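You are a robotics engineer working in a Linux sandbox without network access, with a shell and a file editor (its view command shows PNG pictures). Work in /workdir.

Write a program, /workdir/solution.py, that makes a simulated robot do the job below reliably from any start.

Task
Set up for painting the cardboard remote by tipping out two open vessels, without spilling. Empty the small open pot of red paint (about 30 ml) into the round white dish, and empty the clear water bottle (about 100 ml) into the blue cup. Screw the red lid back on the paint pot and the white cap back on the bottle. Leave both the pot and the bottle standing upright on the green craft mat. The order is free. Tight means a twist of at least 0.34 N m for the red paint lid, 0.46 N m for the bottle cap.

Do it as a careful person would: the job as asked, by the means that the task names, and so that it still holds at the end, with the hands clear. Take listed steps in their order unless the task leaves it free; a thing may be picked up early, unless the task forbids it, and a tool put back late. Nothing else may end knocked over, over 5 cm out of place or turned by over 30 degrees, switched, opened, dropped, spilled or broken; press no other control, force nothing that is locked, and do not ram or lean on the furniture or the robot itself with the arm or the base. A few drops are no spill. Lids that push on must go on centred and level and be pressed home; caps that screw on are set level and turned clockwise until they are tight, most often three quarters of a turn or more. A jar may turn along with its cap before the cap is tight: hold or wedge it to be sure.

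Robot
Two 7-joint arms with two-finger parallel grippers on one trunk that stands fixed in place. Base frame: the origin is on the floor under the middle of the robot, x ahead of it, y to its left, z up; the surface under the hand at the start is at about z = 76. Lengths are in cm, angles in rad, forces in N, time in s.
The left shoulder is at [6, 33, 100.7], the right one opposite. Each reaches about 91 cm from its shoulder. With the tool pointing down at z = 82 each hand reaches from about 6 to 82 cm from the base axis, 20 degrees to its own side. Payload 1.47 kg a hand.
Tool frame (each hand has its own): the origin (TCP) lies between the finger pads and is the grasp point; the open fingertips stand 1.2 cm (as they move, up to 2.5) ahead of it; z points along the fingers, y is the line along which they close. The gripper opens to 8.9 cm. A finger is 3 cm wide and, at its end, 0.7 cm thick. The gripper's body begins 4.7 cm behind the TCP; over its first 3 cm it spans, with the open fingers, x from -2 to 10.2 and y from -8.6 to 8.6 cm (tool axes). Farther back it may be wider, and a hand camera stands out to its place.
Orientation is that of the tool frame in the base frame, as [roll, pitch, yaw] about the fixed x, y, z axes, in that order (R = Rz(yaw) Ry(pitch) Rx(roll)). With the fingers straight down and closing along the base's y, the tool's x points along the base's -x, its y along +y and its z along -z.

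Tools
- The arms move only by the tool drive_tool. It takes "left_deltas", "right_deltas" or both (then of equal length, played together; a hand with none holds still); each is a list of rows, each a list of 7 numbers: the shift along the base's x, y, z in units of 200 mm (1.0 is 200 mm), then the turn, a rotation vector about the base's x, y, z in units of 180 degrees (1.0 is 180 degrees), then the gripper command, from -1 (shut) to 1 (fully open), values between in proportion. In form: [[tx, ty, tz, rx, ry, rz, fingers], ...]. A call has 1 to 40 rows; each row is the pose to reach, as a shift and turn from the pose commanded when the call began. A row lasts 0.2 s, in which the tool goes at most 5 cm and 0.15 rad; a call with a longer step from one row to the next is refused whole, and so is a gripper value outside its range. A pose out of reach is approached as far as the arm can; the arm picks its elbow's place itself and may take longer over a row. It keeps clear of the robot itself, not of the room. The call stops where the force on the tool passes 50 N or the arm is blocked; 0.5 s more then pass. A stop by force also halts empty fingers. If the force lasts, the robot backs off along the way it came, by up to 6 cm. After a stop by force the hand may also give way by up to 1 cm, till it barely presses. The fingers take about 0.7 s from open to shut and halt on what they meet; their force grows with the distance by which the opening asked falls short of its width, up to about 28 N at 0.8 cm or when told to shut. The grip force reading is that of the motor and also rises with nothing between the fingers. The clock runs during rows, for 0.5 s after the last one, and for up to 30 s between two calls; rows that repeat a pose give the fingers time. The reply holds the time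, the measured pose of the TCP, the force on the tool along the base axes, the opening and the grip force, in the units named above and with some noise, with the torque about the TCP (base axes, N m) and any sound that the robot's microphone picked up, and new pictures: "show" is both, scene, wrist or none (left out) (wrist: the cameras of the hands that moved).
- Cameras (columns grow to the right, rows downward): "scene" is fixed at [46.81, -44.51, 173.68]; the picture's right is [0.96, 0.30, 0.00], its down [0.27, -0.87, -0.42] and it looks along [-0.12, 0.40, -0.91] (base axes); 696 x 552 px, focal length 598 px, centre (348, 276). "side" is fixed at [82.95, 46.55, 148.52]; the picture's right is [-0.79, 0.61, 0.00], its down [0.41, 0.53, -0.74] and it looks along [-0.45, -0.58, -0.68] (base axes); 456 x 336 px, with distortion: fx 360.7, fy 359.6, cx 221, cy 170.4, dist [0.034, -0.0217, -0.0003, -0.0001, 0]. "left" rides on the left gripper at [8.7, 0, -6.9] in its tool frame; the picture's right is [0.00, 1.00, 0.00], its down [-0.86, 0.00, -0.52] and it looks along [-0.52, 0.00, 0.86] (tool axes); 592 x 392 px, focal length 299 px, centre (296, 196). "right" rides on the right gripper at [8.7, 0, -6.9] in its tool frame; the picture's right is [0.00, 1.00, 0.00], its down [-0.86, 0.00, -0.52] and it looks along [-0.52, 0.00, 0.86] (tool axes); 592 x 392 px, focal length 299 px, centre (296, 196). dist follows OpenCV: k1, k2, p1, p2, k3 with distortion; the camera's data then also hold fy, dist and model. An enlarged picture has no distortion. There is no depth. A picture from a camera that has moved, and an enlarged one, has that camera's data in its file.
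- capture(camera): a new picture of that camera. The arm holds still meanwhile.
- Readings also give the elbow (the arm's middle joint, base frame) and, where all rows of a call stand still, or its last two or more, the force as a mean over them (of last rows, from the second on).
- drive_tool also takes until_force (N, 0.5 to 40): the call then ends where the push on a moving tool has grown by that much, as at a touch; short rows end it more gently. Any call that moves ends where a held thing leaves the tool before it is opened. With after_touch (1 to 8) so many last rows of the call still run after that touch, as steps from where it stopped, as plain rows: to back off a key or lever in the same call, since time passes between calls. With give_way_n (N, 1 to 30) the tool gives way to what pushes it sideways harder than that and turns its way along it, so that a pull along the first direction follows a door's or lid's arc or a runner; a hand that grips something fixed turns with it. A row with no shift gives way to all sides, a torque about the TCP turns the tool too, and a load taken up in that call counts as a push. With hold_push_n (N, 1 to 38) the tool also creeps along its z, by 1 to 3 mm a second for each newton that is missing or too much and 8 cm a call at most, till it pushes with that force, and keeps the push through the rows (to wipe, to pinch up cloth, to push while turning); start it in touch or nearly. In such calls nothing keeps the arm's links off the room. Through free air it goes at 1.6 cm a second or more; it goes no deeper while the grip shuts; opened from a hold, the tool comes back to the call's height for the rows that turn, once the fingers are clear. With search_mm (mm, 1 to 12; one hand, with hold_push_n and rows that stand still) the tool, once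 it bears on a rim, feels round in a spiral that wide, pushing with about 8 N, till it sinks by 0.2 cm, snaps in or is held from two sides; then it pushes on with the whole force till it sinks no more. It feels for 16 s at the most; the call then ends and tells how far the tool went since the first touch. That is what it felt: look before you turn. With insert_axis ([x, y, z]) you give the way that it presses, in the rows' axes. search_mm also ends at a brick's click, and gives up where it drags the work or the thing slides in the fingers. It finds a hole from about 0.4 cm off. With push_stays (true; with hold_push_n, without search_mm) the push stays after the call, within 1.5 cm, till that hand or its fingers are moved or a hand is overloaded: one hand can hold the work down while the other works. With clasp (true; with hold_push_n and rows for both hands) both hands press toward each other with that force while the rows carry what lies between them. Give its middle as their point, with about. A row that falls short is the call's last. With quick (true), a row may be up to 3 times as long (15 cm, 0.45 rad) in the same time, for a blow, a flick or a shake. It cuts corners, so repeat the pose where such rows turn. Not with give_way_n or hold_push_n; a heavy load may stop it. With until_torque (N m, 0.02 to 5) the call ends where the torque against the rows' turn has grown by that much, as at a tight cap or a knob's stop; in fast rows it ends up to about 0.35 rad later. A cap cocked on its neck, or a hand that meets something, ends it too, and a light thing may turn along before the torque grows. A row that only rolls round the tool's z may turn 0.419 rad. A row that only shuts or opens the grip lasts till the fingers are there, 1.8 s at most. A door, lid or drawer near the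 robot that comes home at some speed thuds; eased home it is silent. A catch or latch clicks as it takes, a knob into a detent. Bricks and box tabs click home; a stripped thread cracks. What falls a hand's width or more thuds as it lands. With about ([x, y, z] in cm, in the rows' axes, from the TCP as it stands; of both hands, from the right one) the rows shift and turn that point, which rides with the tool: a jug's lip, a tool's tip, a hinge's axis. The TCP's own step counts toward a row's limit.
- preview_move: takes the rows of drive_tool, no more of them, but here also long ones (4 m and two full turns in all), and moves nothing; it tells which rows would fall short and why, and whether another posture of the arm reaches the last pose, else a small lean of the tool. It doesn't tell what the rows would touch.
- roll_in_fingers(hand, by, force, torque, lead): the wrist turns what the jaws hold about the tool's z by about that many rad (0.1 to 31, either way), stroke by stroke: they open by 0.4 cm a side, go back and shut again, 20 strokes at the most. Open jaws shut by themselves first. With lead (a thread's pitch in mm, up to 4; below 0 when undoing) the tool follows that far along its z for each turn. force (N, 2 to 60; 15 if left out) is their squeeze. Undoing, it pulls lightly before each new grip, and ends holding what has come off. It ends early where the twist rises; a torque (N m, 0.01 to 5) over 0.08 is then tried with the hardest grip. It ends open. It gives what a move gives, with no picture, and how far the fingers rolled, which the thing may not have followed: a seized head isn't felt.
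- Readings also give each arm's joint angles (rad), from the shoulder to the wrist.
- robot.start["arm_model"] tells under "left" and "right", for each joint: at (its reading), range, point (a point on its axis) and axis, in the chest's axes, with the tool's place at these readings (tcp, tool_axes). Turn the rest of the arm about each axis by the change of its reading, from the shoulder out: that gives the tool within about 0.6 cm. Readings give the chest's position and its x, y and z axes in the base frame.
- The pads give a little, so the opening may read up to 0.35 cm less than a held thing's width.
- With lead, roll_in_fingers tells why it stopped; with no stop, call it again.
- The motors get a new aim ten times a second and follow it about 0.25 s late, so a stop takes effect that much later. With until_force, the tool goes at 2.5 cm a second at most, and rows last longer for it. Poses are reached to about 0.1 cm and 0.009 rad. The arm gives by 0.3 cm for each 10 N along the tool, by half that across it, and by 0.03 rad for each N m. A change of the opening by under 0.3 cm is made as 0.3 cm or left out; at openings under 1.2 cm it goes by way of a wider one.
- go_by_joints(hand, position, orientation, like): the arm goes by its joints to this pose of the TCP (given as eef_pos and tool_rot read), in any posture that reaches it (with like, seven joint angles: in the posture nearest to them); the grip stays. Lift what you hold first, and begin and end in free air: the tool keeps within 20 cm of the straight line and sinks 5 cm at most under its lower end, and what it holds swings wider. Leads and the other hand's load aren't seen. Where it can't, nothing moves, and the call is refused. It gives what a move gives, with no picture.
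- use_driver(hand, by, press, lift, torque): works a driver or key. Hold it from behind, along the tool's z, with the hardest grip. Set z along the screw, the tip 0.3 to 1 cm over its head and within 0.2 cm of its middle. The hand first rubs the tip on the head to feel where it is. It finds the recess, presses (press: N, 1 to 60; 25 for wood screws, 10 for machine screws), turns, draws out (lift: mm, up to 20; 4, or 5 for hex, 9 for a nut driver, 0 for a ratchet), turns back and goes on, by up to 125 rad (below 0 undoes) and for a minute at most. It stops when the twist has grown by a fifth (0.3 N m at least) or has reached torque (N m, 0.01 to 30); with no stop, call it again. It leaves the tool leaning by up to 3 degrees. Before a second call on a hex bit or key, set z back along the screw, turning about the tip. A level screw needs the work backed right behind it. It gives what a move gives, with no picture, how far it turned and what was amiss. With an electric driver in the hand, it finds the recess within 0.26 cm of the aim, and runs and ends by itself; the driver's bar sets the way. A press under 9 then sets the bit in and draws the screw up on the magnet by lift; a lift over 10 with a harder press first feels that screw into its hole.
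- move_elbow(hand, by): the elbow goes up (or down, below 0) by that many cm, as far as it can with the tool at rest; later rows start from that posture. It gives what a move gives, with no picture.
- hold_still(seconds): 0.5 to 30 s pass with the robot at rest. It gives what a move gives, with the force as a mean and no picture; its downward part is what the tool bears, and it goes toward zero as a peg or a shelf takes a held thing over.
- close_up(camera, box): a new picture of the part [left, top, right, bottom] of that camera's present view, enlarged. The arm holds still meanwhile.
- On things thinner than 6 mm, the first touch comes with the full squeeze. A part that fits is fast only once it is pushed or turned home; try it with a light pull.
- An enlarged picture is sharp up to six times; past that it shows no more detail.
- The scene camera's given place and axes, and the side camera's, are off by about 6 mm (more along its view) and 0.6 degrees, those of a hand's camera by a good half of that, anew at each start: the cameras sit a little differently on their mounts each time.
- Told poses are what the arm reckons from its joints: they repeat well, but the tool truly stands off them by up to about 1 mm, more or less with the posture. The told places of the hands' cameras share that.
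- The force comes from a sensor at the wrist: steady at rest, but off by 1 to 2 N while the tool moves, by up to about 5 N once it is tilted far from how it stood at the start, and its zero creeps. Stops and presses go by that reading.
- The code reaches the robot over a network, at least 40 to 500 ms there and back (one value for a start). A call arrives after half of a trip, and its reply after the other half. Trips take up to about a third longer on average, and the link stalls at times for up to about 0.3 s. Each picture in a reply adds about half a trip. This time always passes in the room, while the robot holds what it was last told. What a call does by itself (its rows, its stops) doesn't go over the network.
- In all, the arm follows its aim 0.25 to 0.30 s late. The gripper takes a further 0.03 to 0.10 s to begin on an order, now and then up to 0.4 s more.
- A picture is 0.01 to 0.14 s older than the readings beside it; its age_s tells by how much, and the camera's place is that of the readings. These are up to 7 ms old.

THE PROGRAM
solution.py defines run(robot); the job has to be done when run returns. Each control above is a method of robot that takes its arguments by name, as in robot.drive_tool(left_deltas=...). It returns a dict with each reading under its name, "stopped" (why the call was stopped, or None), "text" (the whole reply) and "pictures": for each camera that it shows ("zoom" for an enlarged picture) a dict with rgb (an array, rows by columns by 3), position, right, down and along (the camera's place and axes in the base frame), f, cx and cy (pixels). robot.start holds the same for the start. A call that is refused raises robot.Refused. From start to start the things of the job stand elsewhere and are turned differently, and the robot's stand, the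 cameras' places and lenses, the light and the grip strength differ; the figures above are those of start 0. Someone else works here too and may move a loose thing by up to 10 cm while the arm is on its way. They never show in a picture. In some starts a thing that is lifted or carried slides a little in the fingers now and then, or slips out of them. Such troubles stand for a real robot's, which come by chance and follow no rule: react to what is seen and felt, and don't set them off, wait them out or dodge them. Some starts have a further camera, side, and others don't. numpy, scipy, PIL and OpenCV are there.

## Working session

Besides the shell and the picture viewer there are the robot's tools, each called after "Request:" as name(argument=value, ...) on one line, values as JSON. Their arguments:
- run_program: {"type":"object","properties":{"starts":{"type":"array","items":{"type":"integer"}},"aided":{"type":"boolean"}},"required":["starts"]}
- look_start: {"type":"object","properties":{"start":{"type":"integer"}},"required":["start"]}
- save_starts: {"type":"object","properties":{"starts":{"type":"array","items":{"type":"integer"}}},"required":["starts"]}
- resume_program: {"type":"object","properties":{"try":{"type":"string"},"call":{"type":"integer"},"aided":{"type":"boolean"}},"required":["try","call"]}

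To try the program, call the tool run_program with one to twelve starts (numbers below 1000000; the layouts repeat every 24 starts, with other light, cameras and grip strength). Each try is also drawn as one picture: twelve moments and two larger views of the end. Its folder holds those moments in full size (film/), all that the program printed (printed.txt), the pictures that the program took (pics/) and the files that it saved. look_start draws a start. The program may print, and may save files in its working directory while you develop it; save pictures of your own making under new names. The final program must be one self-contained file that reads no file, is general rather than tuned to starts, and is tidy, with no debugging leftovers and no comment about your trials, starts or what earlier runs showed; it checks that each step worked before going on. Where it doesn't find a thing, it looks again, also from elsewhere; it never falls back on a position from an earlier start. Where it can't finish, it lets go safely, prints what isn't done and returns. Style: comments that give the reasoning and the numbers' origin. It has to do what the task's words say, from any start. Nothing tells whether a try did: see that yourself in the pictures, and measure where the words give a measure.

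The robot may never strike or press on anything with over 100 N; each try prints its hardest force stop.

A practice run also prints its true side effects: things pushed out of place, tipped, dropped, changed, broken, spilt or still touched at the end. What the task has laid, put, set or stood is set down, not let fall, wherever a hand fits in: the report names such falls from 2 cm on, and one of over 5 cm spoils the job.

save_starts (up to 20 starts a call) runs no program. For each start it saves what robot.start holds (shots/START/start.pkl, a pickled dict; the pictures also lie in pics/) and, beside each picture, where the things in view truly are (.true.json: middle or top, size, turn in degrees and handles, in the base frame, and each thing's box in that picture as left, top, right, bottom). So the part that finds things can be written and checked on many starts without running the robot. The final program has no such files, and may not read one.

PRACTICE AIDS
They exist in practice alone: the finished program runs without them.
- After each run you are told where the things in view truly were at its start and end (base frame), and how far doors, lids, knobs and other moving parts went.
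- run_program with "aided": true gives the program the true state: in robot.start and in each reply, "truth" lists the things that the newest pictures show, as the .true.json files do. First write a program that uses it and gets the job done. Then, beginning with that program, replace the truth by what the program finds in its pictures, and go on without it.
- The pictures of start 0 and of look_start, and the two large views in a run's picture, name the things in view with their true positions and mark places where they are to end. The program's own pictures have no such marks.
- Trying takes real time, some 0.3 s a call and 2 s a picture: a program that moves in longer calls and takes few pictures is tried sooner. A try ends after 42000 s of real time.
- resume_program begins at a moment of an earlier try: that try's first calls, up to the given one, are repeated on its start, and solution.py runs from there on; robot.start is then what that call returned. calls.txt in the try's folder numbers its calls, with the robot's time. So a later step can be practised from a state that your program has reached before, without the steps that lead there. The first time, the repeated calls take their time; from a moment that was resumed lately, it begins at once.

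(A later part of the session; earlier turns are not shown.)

```bash
cd /workdir && ls && wc -l src/* && md5sum solution.py && cat src/60_job*
```

```text
an.py
base.py
build.sh
core.py
dbg.py
e1.py
e10.py
e11.py
e12.py
e13.py
e2.py
e3.py
e4.py
e5.py
e6.py
e7.py
e8.py
e9.py
ed.py
ends.py
ev.py
exp_common.py
fake.py
grid.py
inh.py
kin.py
layouts.json
lg.sh
log.txt
lr.sh
mk.sh
mont.py
ortho.py
ov.py
par.sh
pics
plan.py
prof.py
r1.py
r2.py
res.py
runs
shots
solution.py
spy.py
src
st.py
start0
study.py
t_55.py
t_87.py
t_c.py
t_cl.py
t_cl2.py
t_cl3.py
t_cl3x.py
t_cl4.py
t_det.py
t_fall.py
t_flip.py
t_flip2.py
t_hand.py
t_hand2.py
t_hand3.py
t_hand4.py
t_hold.py
t_inj.py
t_l20.py
t_l53.py
t_lie.py
t_lie2.py
t_lie3.py
t_lie4.py
t_lie5.py
t_m.py
t_pour.py
t_rim.py
t_rim2.py
t_sl.py
t_sw.py
t_up.py
tab.py
tmp
vt.py
  196 src/10_head.py
  246 src/20_vision.py
  246 src/30_rig.py
  235 src/40_scene.py
  292 src/50_plan.py
  419 src/60_job.py
    5 src/90_run.py
 1639 total
a27b3abac4d8f59c1061227a4036a4f2  solution.py
# ---------------------------------------------------------------------------------------------
# The job

LEAD = 0.3 / (2 * np.pi)      # how far a cap sinks for each rad; the threads' pitch is 3 mm


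def cap_height(vessel):
    """The height of the lower edge of a cap that is screwed on."""
    return SHAPES['shut ' + vessel.name].height - SHAPES[vessel.cap].height


class Job:
    def __init__(self, robot):
        self.link = Link(robot)
        self.hands = {name: Hand(self.link, name) for name in SIDE}
        self.scene = Scene(self.link, self.hands)
        self.emptied, self.capped, self.tight = set(), set(), set()
        self.mishaps = {'pot': 0, 'bottle': 0}
        self.bias = None                     # how far off a hand's camera sees the load

    def work(self):
        """Every round begins with empty hands and a fresh survey, the last one only to check."""
        for rounds_left in range(11, -1, -1):
            vessel = None
            try:
                self.clear_hands()
                self.scene.survey()
                waiting = [v for v in (POT, BOTTLE) if self.undone(v) and self.mishaps[v.name] < 6]
                if not waiting or not rounds_left:
                    return
                # After two mishaps the other vessel has its turn; that may make room.
                for vessel in sorted(waiting, key=lambda v: self.mishaps[v.name] // 2):
                    self.finish(vessel)
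            except (Trouble, self.link.robot.Refused) as trouble:
                print(f'Looking again: {trouble}.')
                if vessel:
                    self.mishaps[vessel.name] += 1

    def undone(self, *vessels):
        """What the task still asks for those vessels, in words."""
        names, scene = [vessel.name for vessel in vessels], self.scene
        return [f'the {name} is not {state}' for name in names for state, done in (
            ('emptied', name in self.emptied), ('closed tight', name in self.tight),
            ('upright on the mat', name in scene.places and scene.on_mat(name))) if not done]

    def finish(self, vessel):
        """Do whatever is left to do with a vessel."""
        scene = self.scene
        if vessel.name in scene.fallen:
            self.stand_up(vessel)
        for name in (vessel.name, vessel.cap, vessel.receiver):
            if name in scene.shapes and name not in scene.places:
                raise Trouble(f'the {name} was not found')
        if vessel.name not in self.emptied or not scene.on_mat(vessel.name):
            hand = self.take_from_side(vessel)
            if vessel.name not in self.emptied:
                self.pour(hand, vessel)
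            self.follow_slide(hand)
            scene.notice_moves()
            self.deliver(hand, capping_spot(vessel, hand, scene))
        top = self.hands[vessel.side]
        if vessel.name not in self.capped:
            self.take_from_above(top, CAPS[vessel.cap], vessel.cap)
            self.put_cap_on(top, vessel)
        if vessel.name not in self.tight:
            if not top.load:
                self.take_from_above(top, CAPS[vessel.cap], vessel.name, cap_height(vessel))
            self.tighten(top, vessel)

    def clear_hands(self):
        """Put back what is still held and draw both hands back, empty and level ones first."""
        if self.link.now is self.link.start:                     # they begin too close to swing
            for hand in self.hands.values():
                hand.drive(moved(hand.key, z=HIGH), np.array([*hand.home[:3], *hand.key[3:]]))
        for hand in sorted(self.hands.values(), key=lambda h: (bool(h.load), h.key[4])):
            if hand.load and not self.hands[OTHER[hand.name]].load:
                self.put_back(hand)
            hand.withdraw()

    def put_back(self, hand):
        """Set a load down upright, if possible where it was taken."""
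        scene, load = self.scene, hand.load
        if load.name not in scene.shapes:                        # a cap, with its vessel on it
            vessel = POT if load.name == POT.cap else BOTTLE
            cap_edge = scene.foot(vessel.name)[2] + cap_height(vessel)
            hand.set_down(moved(hand.key, z=cap_edge + load.foot[2]))
            return
        if hand.failures(hand.posture) > 1:                      # the arm is stuck in this posture
            hand.go_home()
        if np.abs(hand.key[4:] - [load.pitch, 0]).max() > 0.1:
            raised = moved(hand.key, up=5)
            hand.drive(raised, np.array([*raised[:4], load.pitch, 0]))
        scene.notice_moves()
        self.put_down(hand, [scene.foot(load.name), *scene.free_places()])

    def put_down(self, hand, feet):
        """Stand the load at the first of those places that is easy to get to."""
        ways = [Planner(hand, self.scene).delivery(foot) for foot in feet]
        self.deliver(hand, max(ways, key=lambda way: min(way[0], GOOD - 0.2))[1])

    def deliver(self, hand, path):
        hand.drive(*path[:-2], step=2, turn=0.08)
        hand.set_down(path[-1])
        self.scene.put(hand.load.name, hand.position + hand.tool @ hand.load.foot)
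        hand.withdraw()

    def note_grip(self, hand):
        """Note where the camera sees a load that still stands, to tell later slides from it."""
        offsets, fit = self.scene.sight_load(hand, hand.load.foot)
        self.bias = offsets[np.argmax(fit - 0.06 * (offsets ** 2).sum(1))]
        print('in hand', hand.load.name, self.bias, fit.max())  # DBG

    def follow_slide(self, hand, most=np.inf):
        """Bring the place of an upright load in the hand up to date. True if it has slid.

        After a slide of more than `most` the grip is not to be trusted: the load is put back.
        """
        offsets, fit = self.scene.sight_load(hand, hand.load.foot + self.bias)
        # One camera tells distance poorly, so of two like fits the slide straight down is taken.
        aside = np.linalg.norm(np.cross(offsets, upright_axis(hand.load.pitch)), axis=1)
        best = np.argmax(fit - 0.1 * aside)
        print('in hand', hand.load.name, offsets[best], fit[best], fit[np.linalg.norm(offsets, axis=1) < 0.13].max())  # DBG
        # The background changes on the way, so only a fit that is better by a third counts.
        if fit[best] < 0.1 + 1.3 * fit[np.linalg.norm(offsets, axis=1) < 0.13].max():
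            return False
        print('SLID')  # DBG
        hand.load = hand.load._replace(foot=hand.load.foot + offsets[best] * [1, 0, 1])
        if np.linalg.norm(offsets[best]) > most:
            raise Trouble(f'the {hand.load.name} has slid in the {hand.name} hand')
        return True

    # -- what has slipped out

    def stand_up(self, vessel):
        """Take a vessel that lies on its side across its body, and stand it on the mat."""
        scene, name = self.scene, vessel.name
        middle, heading = scene.fallen[name]
        keys = {lean: across(vessel.grip, middle, heading, lean)
                for lean in np.arange(-30, 31, 10) * DEG}
        ways = [(Planner(hand, scene, name).grasps([key], 1)[0], hand, lean)
                for hand in self.hands.values() for lean, key in keys.items()]
        reach, hand, lean = max(ways, key=lambda way: way[0].mark - 0.5 * abs(way[2]))
        print('stand up', hand.name, reach.mark, lean / DEG)  # DBG
        if reach.mark < 0:
            raise Trouble(f'the fallen {name} is out of reach')
        hand.swing(hand.above(reach.key), reach.q_above)
        hand.drive(moved(reach.key, back=BACK))
        seen = scene.find_fallen(name, [scene.view(camera) for camera in scene.white],
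                                 middle[:2] + square(3, 0.2), heading + np.arange(-12, 13, 2) * DEG)
        if not seen or abs(scene.fallen[name][1] - heading) > 20 * DEG:
            raise Trouble(f'the fallen {name} could not be made out from close by')
        key = across(vessel.grip, *scene.fallen[name], lean)
        key[3:] = reach.key[3:] + wrapped(key[3:] - reach.key[3:])
        hand.drive(moved(key, back=BACK - 3))
        if hand.drive(key, step=0.5, until_force=6) and np.linalg.norm((hand.key - key)[:3]) > 1:
            raise Trouble(f'the fingers met something on the way to the {name}')
        hand.grasp(vessel.grip)
        scene.put(name, scene.fallen.pop(name)[0])
        hand.drive(moved(key, back=BACK), step=2)
        hand.go_home()
        hand.drive(np.array([*hand.key[:4], vessel.grip.pitch, 0]))
        self.deliver(hand, capping_spot(vessel, hand, scene))

    def turn_over(self, giver):
        """Pass an upturned cap to the other hand, which so has it by its top, and put it down."""
        taker, name = self.hands[OTHER[giver.name]], giver.load.name
        back = CAPS[name].foot[2] - SHAPES[name].height / 2
        # The right hand rolls by a quarter turn, so that the two pairs of fingers interlace.
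        facing = {'left': [-90 * DEG, 0, 0], 'right': [90 * DEG, 0, 90 * DEG]}
        offered, taken = (moved([42, 0, HIGH, *facing[hand.name]], back=back)
                          for hand in (giver, taker))
        giver.go_home()
        giver.drive(offered, step=2)
        taker.fingers(2 * SHAPES[name].radius + PLAY)
        taker.drive(moved(taken, back=4))
        if taker.drive(taken, step=0.4, until_force=5):
            raise Trouble(f'the hands met in passing the {name}')
        taker.grasp(CAPS[name])
        giver.let_go()
        giver.go_home()
        taker.drive(np.array([*taken[:4], DOWN, 0]))
        self.put_down(taker, self.scene.free_places())

    # -- pouring

    def take_from_side(self, vessel):
        """Take a vessel with its own hand, or with the other where that has clearly more room."""
        scene, full = self.scene, vessel.name not in self.emptied
        own, other = self.hands[vessel.side], self.hands[OTHER[vessel.side]]
        for _ in range(4):
            hand, (mark, reach) = own, plan_take(vessel, own, scene, full)
            if mark < GOOD - 0.2:
                rival = plan_take(vessel, other, scene, full)
                if rival[0] > mark + 0.15:
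                    hand, (mark, reach) = other, rival
            if mark < USABLE:
                raise Trouble(f'there is no way to take the {vessel.name} from the side')
            hand.swing(hand.above(reach.key), reach.q_above)
            if self.close_in(hand, vessel, reach.key[3]):
                hand.grasp(vessel.grip)
                self.note_grip(hand)
                return hand
            hand.withdraw()
        raise Trouble(f'the {vessel.name} does not stay in place')

    def close_in(self, hand, vessel, heading):
        """Bring the open fingers round a vessel. False if a thing was moved meanwhile.

        A vessel tips at under 1 N, less than the wrist feels, so a look precedes each leg.
        """
        for back, step in ((BACK, 3.5), (6, 1.5), (0, 1.5)):
            if self.scene.notice_moves(vessel.name):
                return False
            hand.around = back < BACK
            key = standing(vessel.grip, self.scene.foot(vessel.name), heading)
            hand.drive(moved(key, back=back), step=step)
        return True

    def pour(self, hand, vessel):
        """Carry the vessel beside its receiver, see that both are as planned, and tip it out."""
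        self.scene.notice_moves()
        for _ in range(5):
            here = Reach(1, hand.key, hand.q, hand.q)
            mark, _, carry, tipping = Planner(hand, self.scene).pour(vessel, hand.load, [here])
            if mark < 0:
                raise Trouble(f'the {vessel.name} cannot be tipped over the {vessel.receiver}')
            hand.drive(*carry, step=2, turn=0.08)
            if not (self.follow_slide(hand, 1) | self.scene.notice_moves(vessel.receiver)):
                break
        else:
            raise Trouble(f'the {vessel.name} and the {vessel.receiver} do not stay in place')
        before = hand.feel(3)[0][2]
        dry = int(len(tipping) * vessel.flows / vessel.tilt)
        for _ in range(2):
            hand.drive(*tipping[:dry], step=1.5, turn=0.1)
            hand.drive(*tipping[dry:], step=1, turn=0.025)       # 7 degrees a second: a thin stream
            self.link.call('hold_still', seconds=4)              # the last of it runs slowly
            hand.drive(*tipping[::-1], step=2)
            if self.drained(hand, hand.feel(3)[0][2] - before):
                break
        else:
            print(f'The {vessel.name} was tipped twice, but it is not certain that it is empty.')
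        self.emptied.add(vessel.name)

    def drained(self, hand, lighter):
        """100 ml of water weigh 1 N. The paint is too light to feel, but it shows in the pot."""
        print('lighter', lighter)  # DBG
        if hand.load.name == 'bottle':
            return lighter > 0.4
        foot = hand.position + hand.tool @ hand.load.foot
        view = self.scene.close_up(hand, 'pot', foot)
        inside = foot + arc_points([(radius, 2, ALL) for radius in (0.6, 1.2, 1.8)])[None, :, :3]
        print('red', view.sample(view.colour('red'), view.project(inside)).mean())  # DBG
        return view.sample(view.colour('red'), view.project(inside)).mean() < 0.4

    # -- closing

    def take_from_above(self, hand, load, name, height=0.0):
        """Grip a thing, or what sits on it at that height, centred to about 0.3 mm."""
        scene, gap = self.scene, 2 * SHAPES[load.name].radius + PLAY
        for _ in range(4):
            planner = Planner(hand, scene, name)
            mark, first, second, turn = planner.top_grasp(load, scene.foot(name) + height * UP, gap)
            if mark < 0:
                raise Trouble(f'there is no way to take the {load.name} from above')
            hand.fingers(gap)
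            hand.drive(moved(hand.key, z=max(hand.key[2], TRAVEL)), moved(first, z=TRAVEL), first)
            if scene.notice_moves(name):
                continue
            expected = scene.foot(name) + height * UP
            foot, upturned = self.sight_twice(hand, load.name, expected, second)
            if foot is None:
                continue
            grasp = standing(load, foot, second[3])
            hand.drive(moved(grasp, up=3.5))
            if hand.drive(grasp, step=0.5, until_force=6):
                raise Trouble(f'the fingers met something on the way to the {load.name}')
            hand.grasp(load)
            if turn:                         # fingers centre a thing only between them: grip across
                foot = at_height((hand.position + hand.tool @ load.foot)[:2], foot[2])
                self.regrip(hand, grasp[3] + turn)
            hand.load = load._replace(foot=(foot - hand.position) @ hand.tool * [1, 0, 1])
            if not upturned or height:
                return
            self.turn_over(hand)
        raise Trouble(f'the {load.name} could not be made out from close by')

    def sight_twice(self, hand, name, foot, opposite):
        """A thing's foot as seen from here and half a turn on, and whether it is open on top.

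        The two looks err in opposite directions, so their mean is free of the camera's error.
        """
        views = [self.scene.close_up(hand, name, foot)]
        hand.drive(opposite)
        views.append(self.scene.close_up(hand, name, foot))
        feet, sizes, fits = zip(*(view.fit_rims(name, foot) for view in views))
        print('sight', name, foot, *feet, *sizes, *fits)  # DBG
        # True rims fit 0.5 or more, and two looks at them differ by twice the camera's error.
        if min(fits) < 0.35 or np.linalg.norm(feet[0] - feet[1]) > 2.6:
            return None, False
        # A camera that is nearer than it is told to be enlarges the offset as much as the rims.
        under = at_height(opposite[:2], foot[2])
        return (under + (sum(feet) - 2 * under) / sum(sizes),
                all(view.hollow(name, seen) for view, seen in zip(views, feet)))

    def put_cap_on(self, hand, vessel):
        """Set the cap on the standing vessel and screw it down till the vessel turns along."""
        scene = self.scene
        self.note_grip(hand)
        scene.notice_moves()
        for _ in range(3):
            foot = scene.foot(vessel.name)
            look = moved(standing(hand.load, foot, hand.key[3]),
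                         z=foot[2] + RIMS[vessel.name][0][1] + LOOK)
            planner = Planner(hand, scene)
            hand.drive(*planner.carry(hand.load, hand.q, hand.key, look)[1], step=2.5)
            wound = planner.wound_back(look)
            hand.drive(moved(wound, turn=-np.pi))
            if scene.notice_moves(vessel.name):
                continue
            foot = self.sight_twice(hand, vessel.name, foot, wound)[0]
            if foot is not None:
                mouth = foot + SHAPES[vessel.name].height * UP
                hand.drive(standing(hand.load, mouth + 1.5 * UP, wound[3]), step=1.5)
                self.follow_slide(hand, 0)
                if self.seat(hand, mouth) and self.screw_down(hand, vessel, mouth):
                    break
            hand.drive(moved(hand.key, z=look[2]), step=1)
        else:
            raise Trouble(f'the {vessel.cap} does not go onto the {vessel.name}')
        self.capped.add(vessel.name)
        del scene.shapes[vessel.cap], scene.places[vessel.cap]
        scene.shapes[vessel.name] = SHAPES['shut ' + vessel.name]
        scene.put(vessel.name, hand.position)

    @staticmethod
    def seat(hand, mouth):
        """Get the cap over the neck, with half a millimetre of play. True if it went down on it.

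        Rubbing or turning on the rim would tip the light vessel, so the cap only touches it. Where
        it lands on the rim it lifts off and tries beside, along a spiral out to 1.5 mm.
        """
        on_rim = standing(hand.load, mouth, hand.key[3])
        for n in range(15):
            key = on_rim.copy()
            key[:3] += 0.04 * np.sqrt(n) * toward(2.4 * n)       # the golden angle spreads evenly
            hand.drive(moved(key, up=1), moved(key, up=0.5), step=1.5)
            if not hand.drive(moved(key, up=-1.6), step=0.06, until_force=2.5):
                return False                 # the vessel is gone
            depth = on_rim[2] - hand.position[2]
            print('depth', depth)  # DBG
            if depth > 0.3:                  # a cap meets its thread 0.5 to 1 cm under the rim
                return True
            on_rim[2] -= min(depth, 0)
            hand.drive(moved(hand.key, up=0.5))
        return False

    @staticmethod
    def screw_down(hand, vessel, mouth):
        """Turn a seated cap as far as the wrist goes. One that has not sunk is turned back."""
        seated = hand.key
        hand.drive(moved(seated, turn=-320 * DEG), hold_push_n=8, until_torque=0.2)
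        for _ in range(3):                   # take the push off; the arm gives 0.03 cm a newton
            push = hand.reading('contact_force')[2]
            if push > 1.5:
                hand.drive(moved(hand.key, up=0.035 * push))
        depth = mouth[2] + hand.load.foot[2] - hand.position[2]
        print('snug', depth, 'turned', (seated[3] - hand.key[3]) / DEG)  # DBG
        if depth > 0.6 * (SHAPES[vessel.name].height - cap_height(vessel)):
            return True
        hand.drive(moved(seated, up=0.15))
        return False

    def tighten(self, top, vessel):
        """Twist the cap tight against the other hand, which holds the vessel."""
        scene, holder = self.scene, self.hands[OTHER[top.name]]
        mark, lift, reach = plan_hold(vessel, holder, scene, top.key, top.q)
        if mark < 0:
            raise Trouble(f'there is no way to hold the {vessel.name}')
        # Strokes stay within 30 degrees of where the capping hand's narrow side faces the holder.
        limit = Planner(top, scene).wound_back(top.key)[3]
        facing = limit - 2.8 + wrapped(reach.key[3] - limit + 2.8)
        first, last = min(facing + 30 * DEG, limit + 0.15), max(facing - 30 * DEG, limit - 5.75)
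        self.regrip(top, first)
        rest = top.key
        top.drive(moved(rest, up=lift), step=1.5)
        holder.swing(holder.above(reach.key), reach.q_above)
        holder.drive(moved(reach.key, back=BACK))
        holder.around = True
        holder.drive(reach.key, step=1.5)
        holder.grasp(vessel.hold)
        slack, twists = top.feel()[1][2], [0]
        # Plain steps, read at rest: a stop by torque would overshoot and then turn the cap back.
        # The aim is 40 % over tight, well past the sensor's error; pads that slip before that have
        # to pass 10 % over it four times. The twist grows by about 2 N m a rad.
        while twists[-1] < 1.4 * vessel.twist and sum(t > 1.1 * vessel.twist for t in twists) < 4:
            if len(twists) > 70:             # more than the whole thread
                raise Trouble(f'the {vessel.cap} does not get tight')
            angle = np.clip((1.4 * vessel.twist - twists[-1]) / 2, 0.04, 0.12)
            if top.key[3] - angle < last:
                self.regrip(top, first)
            top.drive(moved(top.key, turn=-angle, up=-LEAD * angle), turn=0.05)
            twists.append(top.reading('torque')[2] - slack)
        print('twists', np.array(twists), 'z', top.position[2] - lift, 'turned', first - top.key[3])  # DBG
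        self.tight.add(vessel.name)
        holder.let_go()
        top.set_down(moved(top.key, z=rest[2]))
        holder.go_home()
        top.withdraw()

    @staticmethod
    def regrip(hand, heading):
        """Take the same thing anew at another heading."""
        load = hand.load
        hand.release(hand.gap + 1)
        hand.drive(moved(hand.key, turn=heading - hand.key[3]))
        hand.grasp(load)
```

```bash
cd /workdir && cat src/10_head* src/90_run* ed.py mk.sh
```

```text
"""Empty the paint pot and the water bottle, close them tight and stand them on the craft mat.

Each vessel is taken from the side by the hand on its own side, tipped out and stood on the mat.
That hand then fetches the cap from above, sets it on and screws it down, and the other hand
holds the vessel against the final twist. Lengths are in cm, angles in rad, forces in N.

A pose is written as a key: [x, y, z, heading, pitch, roll]. The fingers point toward `heading`
and `pitch` below the level; at roll 0 the hand's camera is on top. Keys can be interpolated
through more than half a turn, which rotation matrices cannot.
"""
from collections import namedtuple
from contextlib import suppress
from functools import cached_property

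import cv2
import numpy as np
from scipy import ndimage
from scipy.spatial.transform import Rotation

DEG = np.pi / 180
DOWN = np.pi / 2              # pitch of a hand that points straight down
UP = np.array([0.0, 0.0, 1.0])
TABLE = 76.0                  # the work surface's height
MAT = 0.3                     # the mat's thickness
CLUTTER = 3.4                 # the height of the remote's shell, the tallest thing that lies about
OPEN = 8.89                   # the fingers' widest gap
CAMERA = np.array([8.7, 0, -6.9])                                 # a hand's camera: its mount,
CAMERA_AXES = np.array([[-0.857, 0, -0.516], [-0.516, 0, 0.857]])  # its down and its view
SIDE = {'left': 1, 'right': -1}
OTHER = {'left': 'right', 'right': 'left'}


class Trouble(Exception):
    """A step did not work; the robot has to look again before it goes on."""


class FellShort(Trouble):
    """A hand ended short of its goal, though nothing stopped it."""


# ---------------------------------------------------------------------------------------------
# Geometry

def unit(v):
    return v / np.linalg.norm(v, axis=-1, keepdims=True)


def wrapped(angle):
    return (angle + np.pi) % (2 * np.pi) - np.pi


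def toward(heading):
    return np.stack([np.cos(heading), np.sin(heading), 0 * heading], -1)


def frames(keys):
    """The tool's axes, as the columns of a matrix, for any array of keys."""
    level, pitch, roll = toward(keys[..., 3]), keys[..., 4], keys[..., 5, None]
    z = level * np.cos(pitch)[..., None] - UP * np.sin(pitch)[..., None]
    x = level * np.sin(pitch)[..., None] + UP * np.cos(pitch)[..., None]
    y = np.cross(z, x)
    return np.stack([np.cos(roll) * x + np.sin(roll) * y,
                     np.cos(roll) * y - np.sin(roll) * x, z], -1)


def angles(tools):
    """Heading, pitch and roll of tools with those axes."""
    return np.stack([np.arctan2(tools[..., 1, 2], tools[..., 0, 2]), np.arcsin(-tools[..., 2, 2]),
                     np.arctan2(-tools[..., 2, 1], tools[..., 2, 0])], -1)


def moved(keys, back=0.0, up=0.0, turn=0.0, z=None):
    """Keys drawn back along the fingers, raised (or put at height z) and turned anticlockwise."""
    keys = np.array(keys, float)
    keys[..., :3] -= back * frames(keys)[..., 2]
    keys[..., 2] = keys[..., 2] + up if z is None else z
    keys[..., 3] += turn
    return keys


def route(start, *legs):
    """Batches of paths from `start` on; each leg is (end, number of samples)."""
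    parts = []
    for end, count in legs:
        a, b = np.atleast_2d(start)[:, None], np.atleast_2d(end)[:, None]
        parts.append(a + (b - a) * np.arange(1, count + 1)[:, None] / count)
        start = end
    paths = max(len(part) for part in parts)
    return np.concatenate([np.broadcast_to(p, (paths, *p.shape[1:])) for p in parts], 1)


def pairs(a, b):
    """Every element of a with every element of b, as two arrays of equal length."""
    return np.repeat(a, len(b), 0), np.concatenate([b] * len(a))


# ---------------------------------------------------------------------------------------------
# The arms

def fingertip(gap):
    """How far the fingertips stand ahead of the TCP: 1.2 when open, 2.5 when shut."""
    return np.interp(gap, [0, 3.8, 5.5, 7.3, OPEN], [2.5, 2.43, 2.2, 1.8, 1.2])


def hand_balls(gap):
    """Balls (x, y, z, radius; tool frame) that cover a hand, sized from its pictures."""
    half, tip = gap / 2, fingertip(gap)
    balls = [(*CAMERA, 2.0), (5.5, 0, -9, 1.0),                                 # camera, bracket
             (0, 0, -6.9, 2.3), (0, 0, -17.5, 4.0), (0, 0, -21, 4.3), (0, 0, -25, 4.8)]
    for s in (-1, 1):
        for x in (-1, 1):                                                       # fingers
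            balls += [(x, s * (half + 0.35), tip - 0.5, 0.6), (x, s * (half + 0.6), tip - 2, 0.7),
                      (0.6 * x, s * (half + 0.9), tip - 4, 1.1)]
        balls += [(0, s * (5.3 + gap / 4), -5.8, 1.3), (0, s * 3.3, -6.9, 2.3),  # knuckles
                  (0, s * 2.3, -10.5, 3.2), (0, s * 1.5, -14, 4.0), (0, s * 4.7, -16.7, 1.3),
                  (-5.6, s * 0.8, -7.9, 1.3), (-5.6, s * 0.8, -9.8, 1.3)]       # box underneath
    return np.array(balls)


class Arm:
    """Kinematics and bulk of one arm, for whole batches of postures at once."""

    LEVER = 20.0              # cm that weigh as much as one rad in a pose error

    def __init__(self, start, hand):
        model = start['arm_model'][hand]
        axes, chest = np.array(start['chest axes']), np.array(start['chest position'])
        self.at = np.array(model['at'])
        self.low, self.high = np.array(model['range']).T
        self.points = np.array(model['point']) @ axes + chest
        self.axes = unit(np.array(model['axis']) @ axes)
        self.tcp = np.array(model['tcp']) @ axes + chest
        self.tool = Rotation.from_matrix((np.array(model['tool_axes']) @ axes).T).as_matrix()
        shoulder, upper, elbow, wrist = self.points[[0, 2, 3, 4]]
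        back = self.axes[4] * np.sign(self.axes[4] @ (elbow - wrist))
        across, hinge = self.axes[5] * SIDE[hand], self.axes[3] * SIDE[hand]
        self.bulk = [                                        # (link, middle, radius)
            (1, 0.7 * shoulder + 0.3 * upper, 7), (2, 0.35 * shoulder + 0.65 * upper, 6),
            (2, upper, 6), (2, elbow, 6.5), (3, elbow + 6 * hinge, 6),
            (3, wrist + 33 * back + 3 * hinge, 6), (3, wrist + 27 * back, 5.2),
            (4, wrist + 21 * back, 5), (4, wrist + 15 * back + 3 * across, 4.5),
            (4, wrist + 10 * back + 6.5 * across, 3.8), (4, wrist + 5 * back + 8 * across, 3.8),
            (4, wrist + 7.2 * across, 5), (4, wrist + 3.5 * across, 4.8), (5, wrist, 5.2)]

    def forward(self, q):
        """TCP, tool axes, Jacobian and the links' transforms at the joint angles q."""
        turn, shift = np.broadcast_to(np.eye(3), (len(q), 3, 3)), np.zeros((len(q), 3))
        links, axes, points = [], [], []
        for axis, point, angle in zip(self.axes, self.points, (q - self.at).T[..., None, None]):
            axes.append(turn @ axis)
            points.append(turn @ point + shift)
            skew = np.cross(np.eye(3), axis)
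            turn = turn @ (np.eye(3) + np.sin(angle) * skew + (1 - np.cos(angle)) * (skew @ skew))
            shift = points[-1] - turn @ point
            links.append((turn, shift))
        tcp, axes, points = turn @ self.tcp + shift, np.stack(axes, 1), np.stack(points, 1)
        jacobian = np.concatenate([np.cross(axes, tcp[:, None] - points) / self.LEVER, axes], 2)
        return tcp, turn @ self.tool, jacobian.swapaxes(1, 2), links

    def solve(self, q, keys, steps=40):
        """Damped least squares from q toward the keys, the way drive_tool moves the joints."""
        q, wanted = np.broadcast_to(q, (len(keys), 7)), frames(keys)
        for _ in range(steps):
            tcp, tool, jac, _ = self.forward(q)
            error = np.hstack([(keys[:, :3] - tcp) / self.LEVER,
                               Rotation.from_matrix(wanted @ tool.swapaxes(1, 2)).as_rotvec()])
            damped = jac @ jac.swapaxes(1, 2) + 1e-3 * np.eye(6)
            step = (jac.swapaxes(1, 2) @ np.linalg.solve(damped, error[..., None]))[..., 0]
            step /= np.maximum(1, np.abs(step).max(1, keepdims=True) / 0.4)
            q = np.clip(q + step, self.low, self.high)
        return q, np.linalg.norm(error, axis=1)

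    def follow(self, q, paths):
        """The postures along each path, and its worst pose error."""
        postures, worst = [], 0
        for keys in paths.swapaxes(0, 1):
            q, error = self.solve(q, keys, 4)
            postures.append(q)
            worst = np.maximum(worst, error)
        return np.stack(postures, 1), worst

    def balls(self, q, on_tool):
        """Middles and radii of the links' balls, followed by those that ride on the tool."""
        tcp, tool, _, links = self.forward(q)
        own = np.stack([links[i][0] @ middle + links[i][1] for i, middle, _ in self.bulk], 1)
        return (np.concatenate([own, tcp[:, None] + on_tool[:, :3] @ tool.swapaxes(1, 2)], 1),
                np.concatenate([[radius for *_, radius in self.bulk], on_tool[:, 3]]))

    def ease(self, q):
        """1 for a posture well away from joint limits and singularities, 0 at one."""
        jac = self.forward(q)[2]
        agility = np.sqrt(np.abs(np.linalg.eigvalsh(jac @ jac.swapaxes(1, 2))[:, 0]))
        slack = np.minimum(q - self.low, self.high - q).min(1)
        return np.minimum(1, np.minimum(slack / 0.25, agility / 0.2))


def run(robot):
    job = Job(robot)
    job.work()
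    undone = job.undone(POT, BOTTLE)
    print(f'Not done: {"; ".join(undone)}.' if undone else 'All done.')
class F:
    def __init__(s,n): s.p='src/'+n+'.py'; s.s=open(s.p).read()
    def r(s,a,b):
        assert s.s.count(a)==1,(s.p,s.s.count(a),a); s.s=s.s.replace(a,b); open(s.p,'w').write(s.s); return s
    def between(s,a,b,new):
        assert s.s.count(a)==1,(s.p,s.s.count(a),a)
        i=s.s.index(a); j=s.s.index(b,i) if b else len(s.s); s.s=s.s[:i]+new+s.s[j:]; open(s.p,'w').write(s.s); return s
cat src/[1-8]*.py > core.py
if [ -n "$1" ]; then cat core.py spy.py $1 > solution.py; else cat core.py src/90_run.py | grep -v '# DBG$' > solution.py; fi
```

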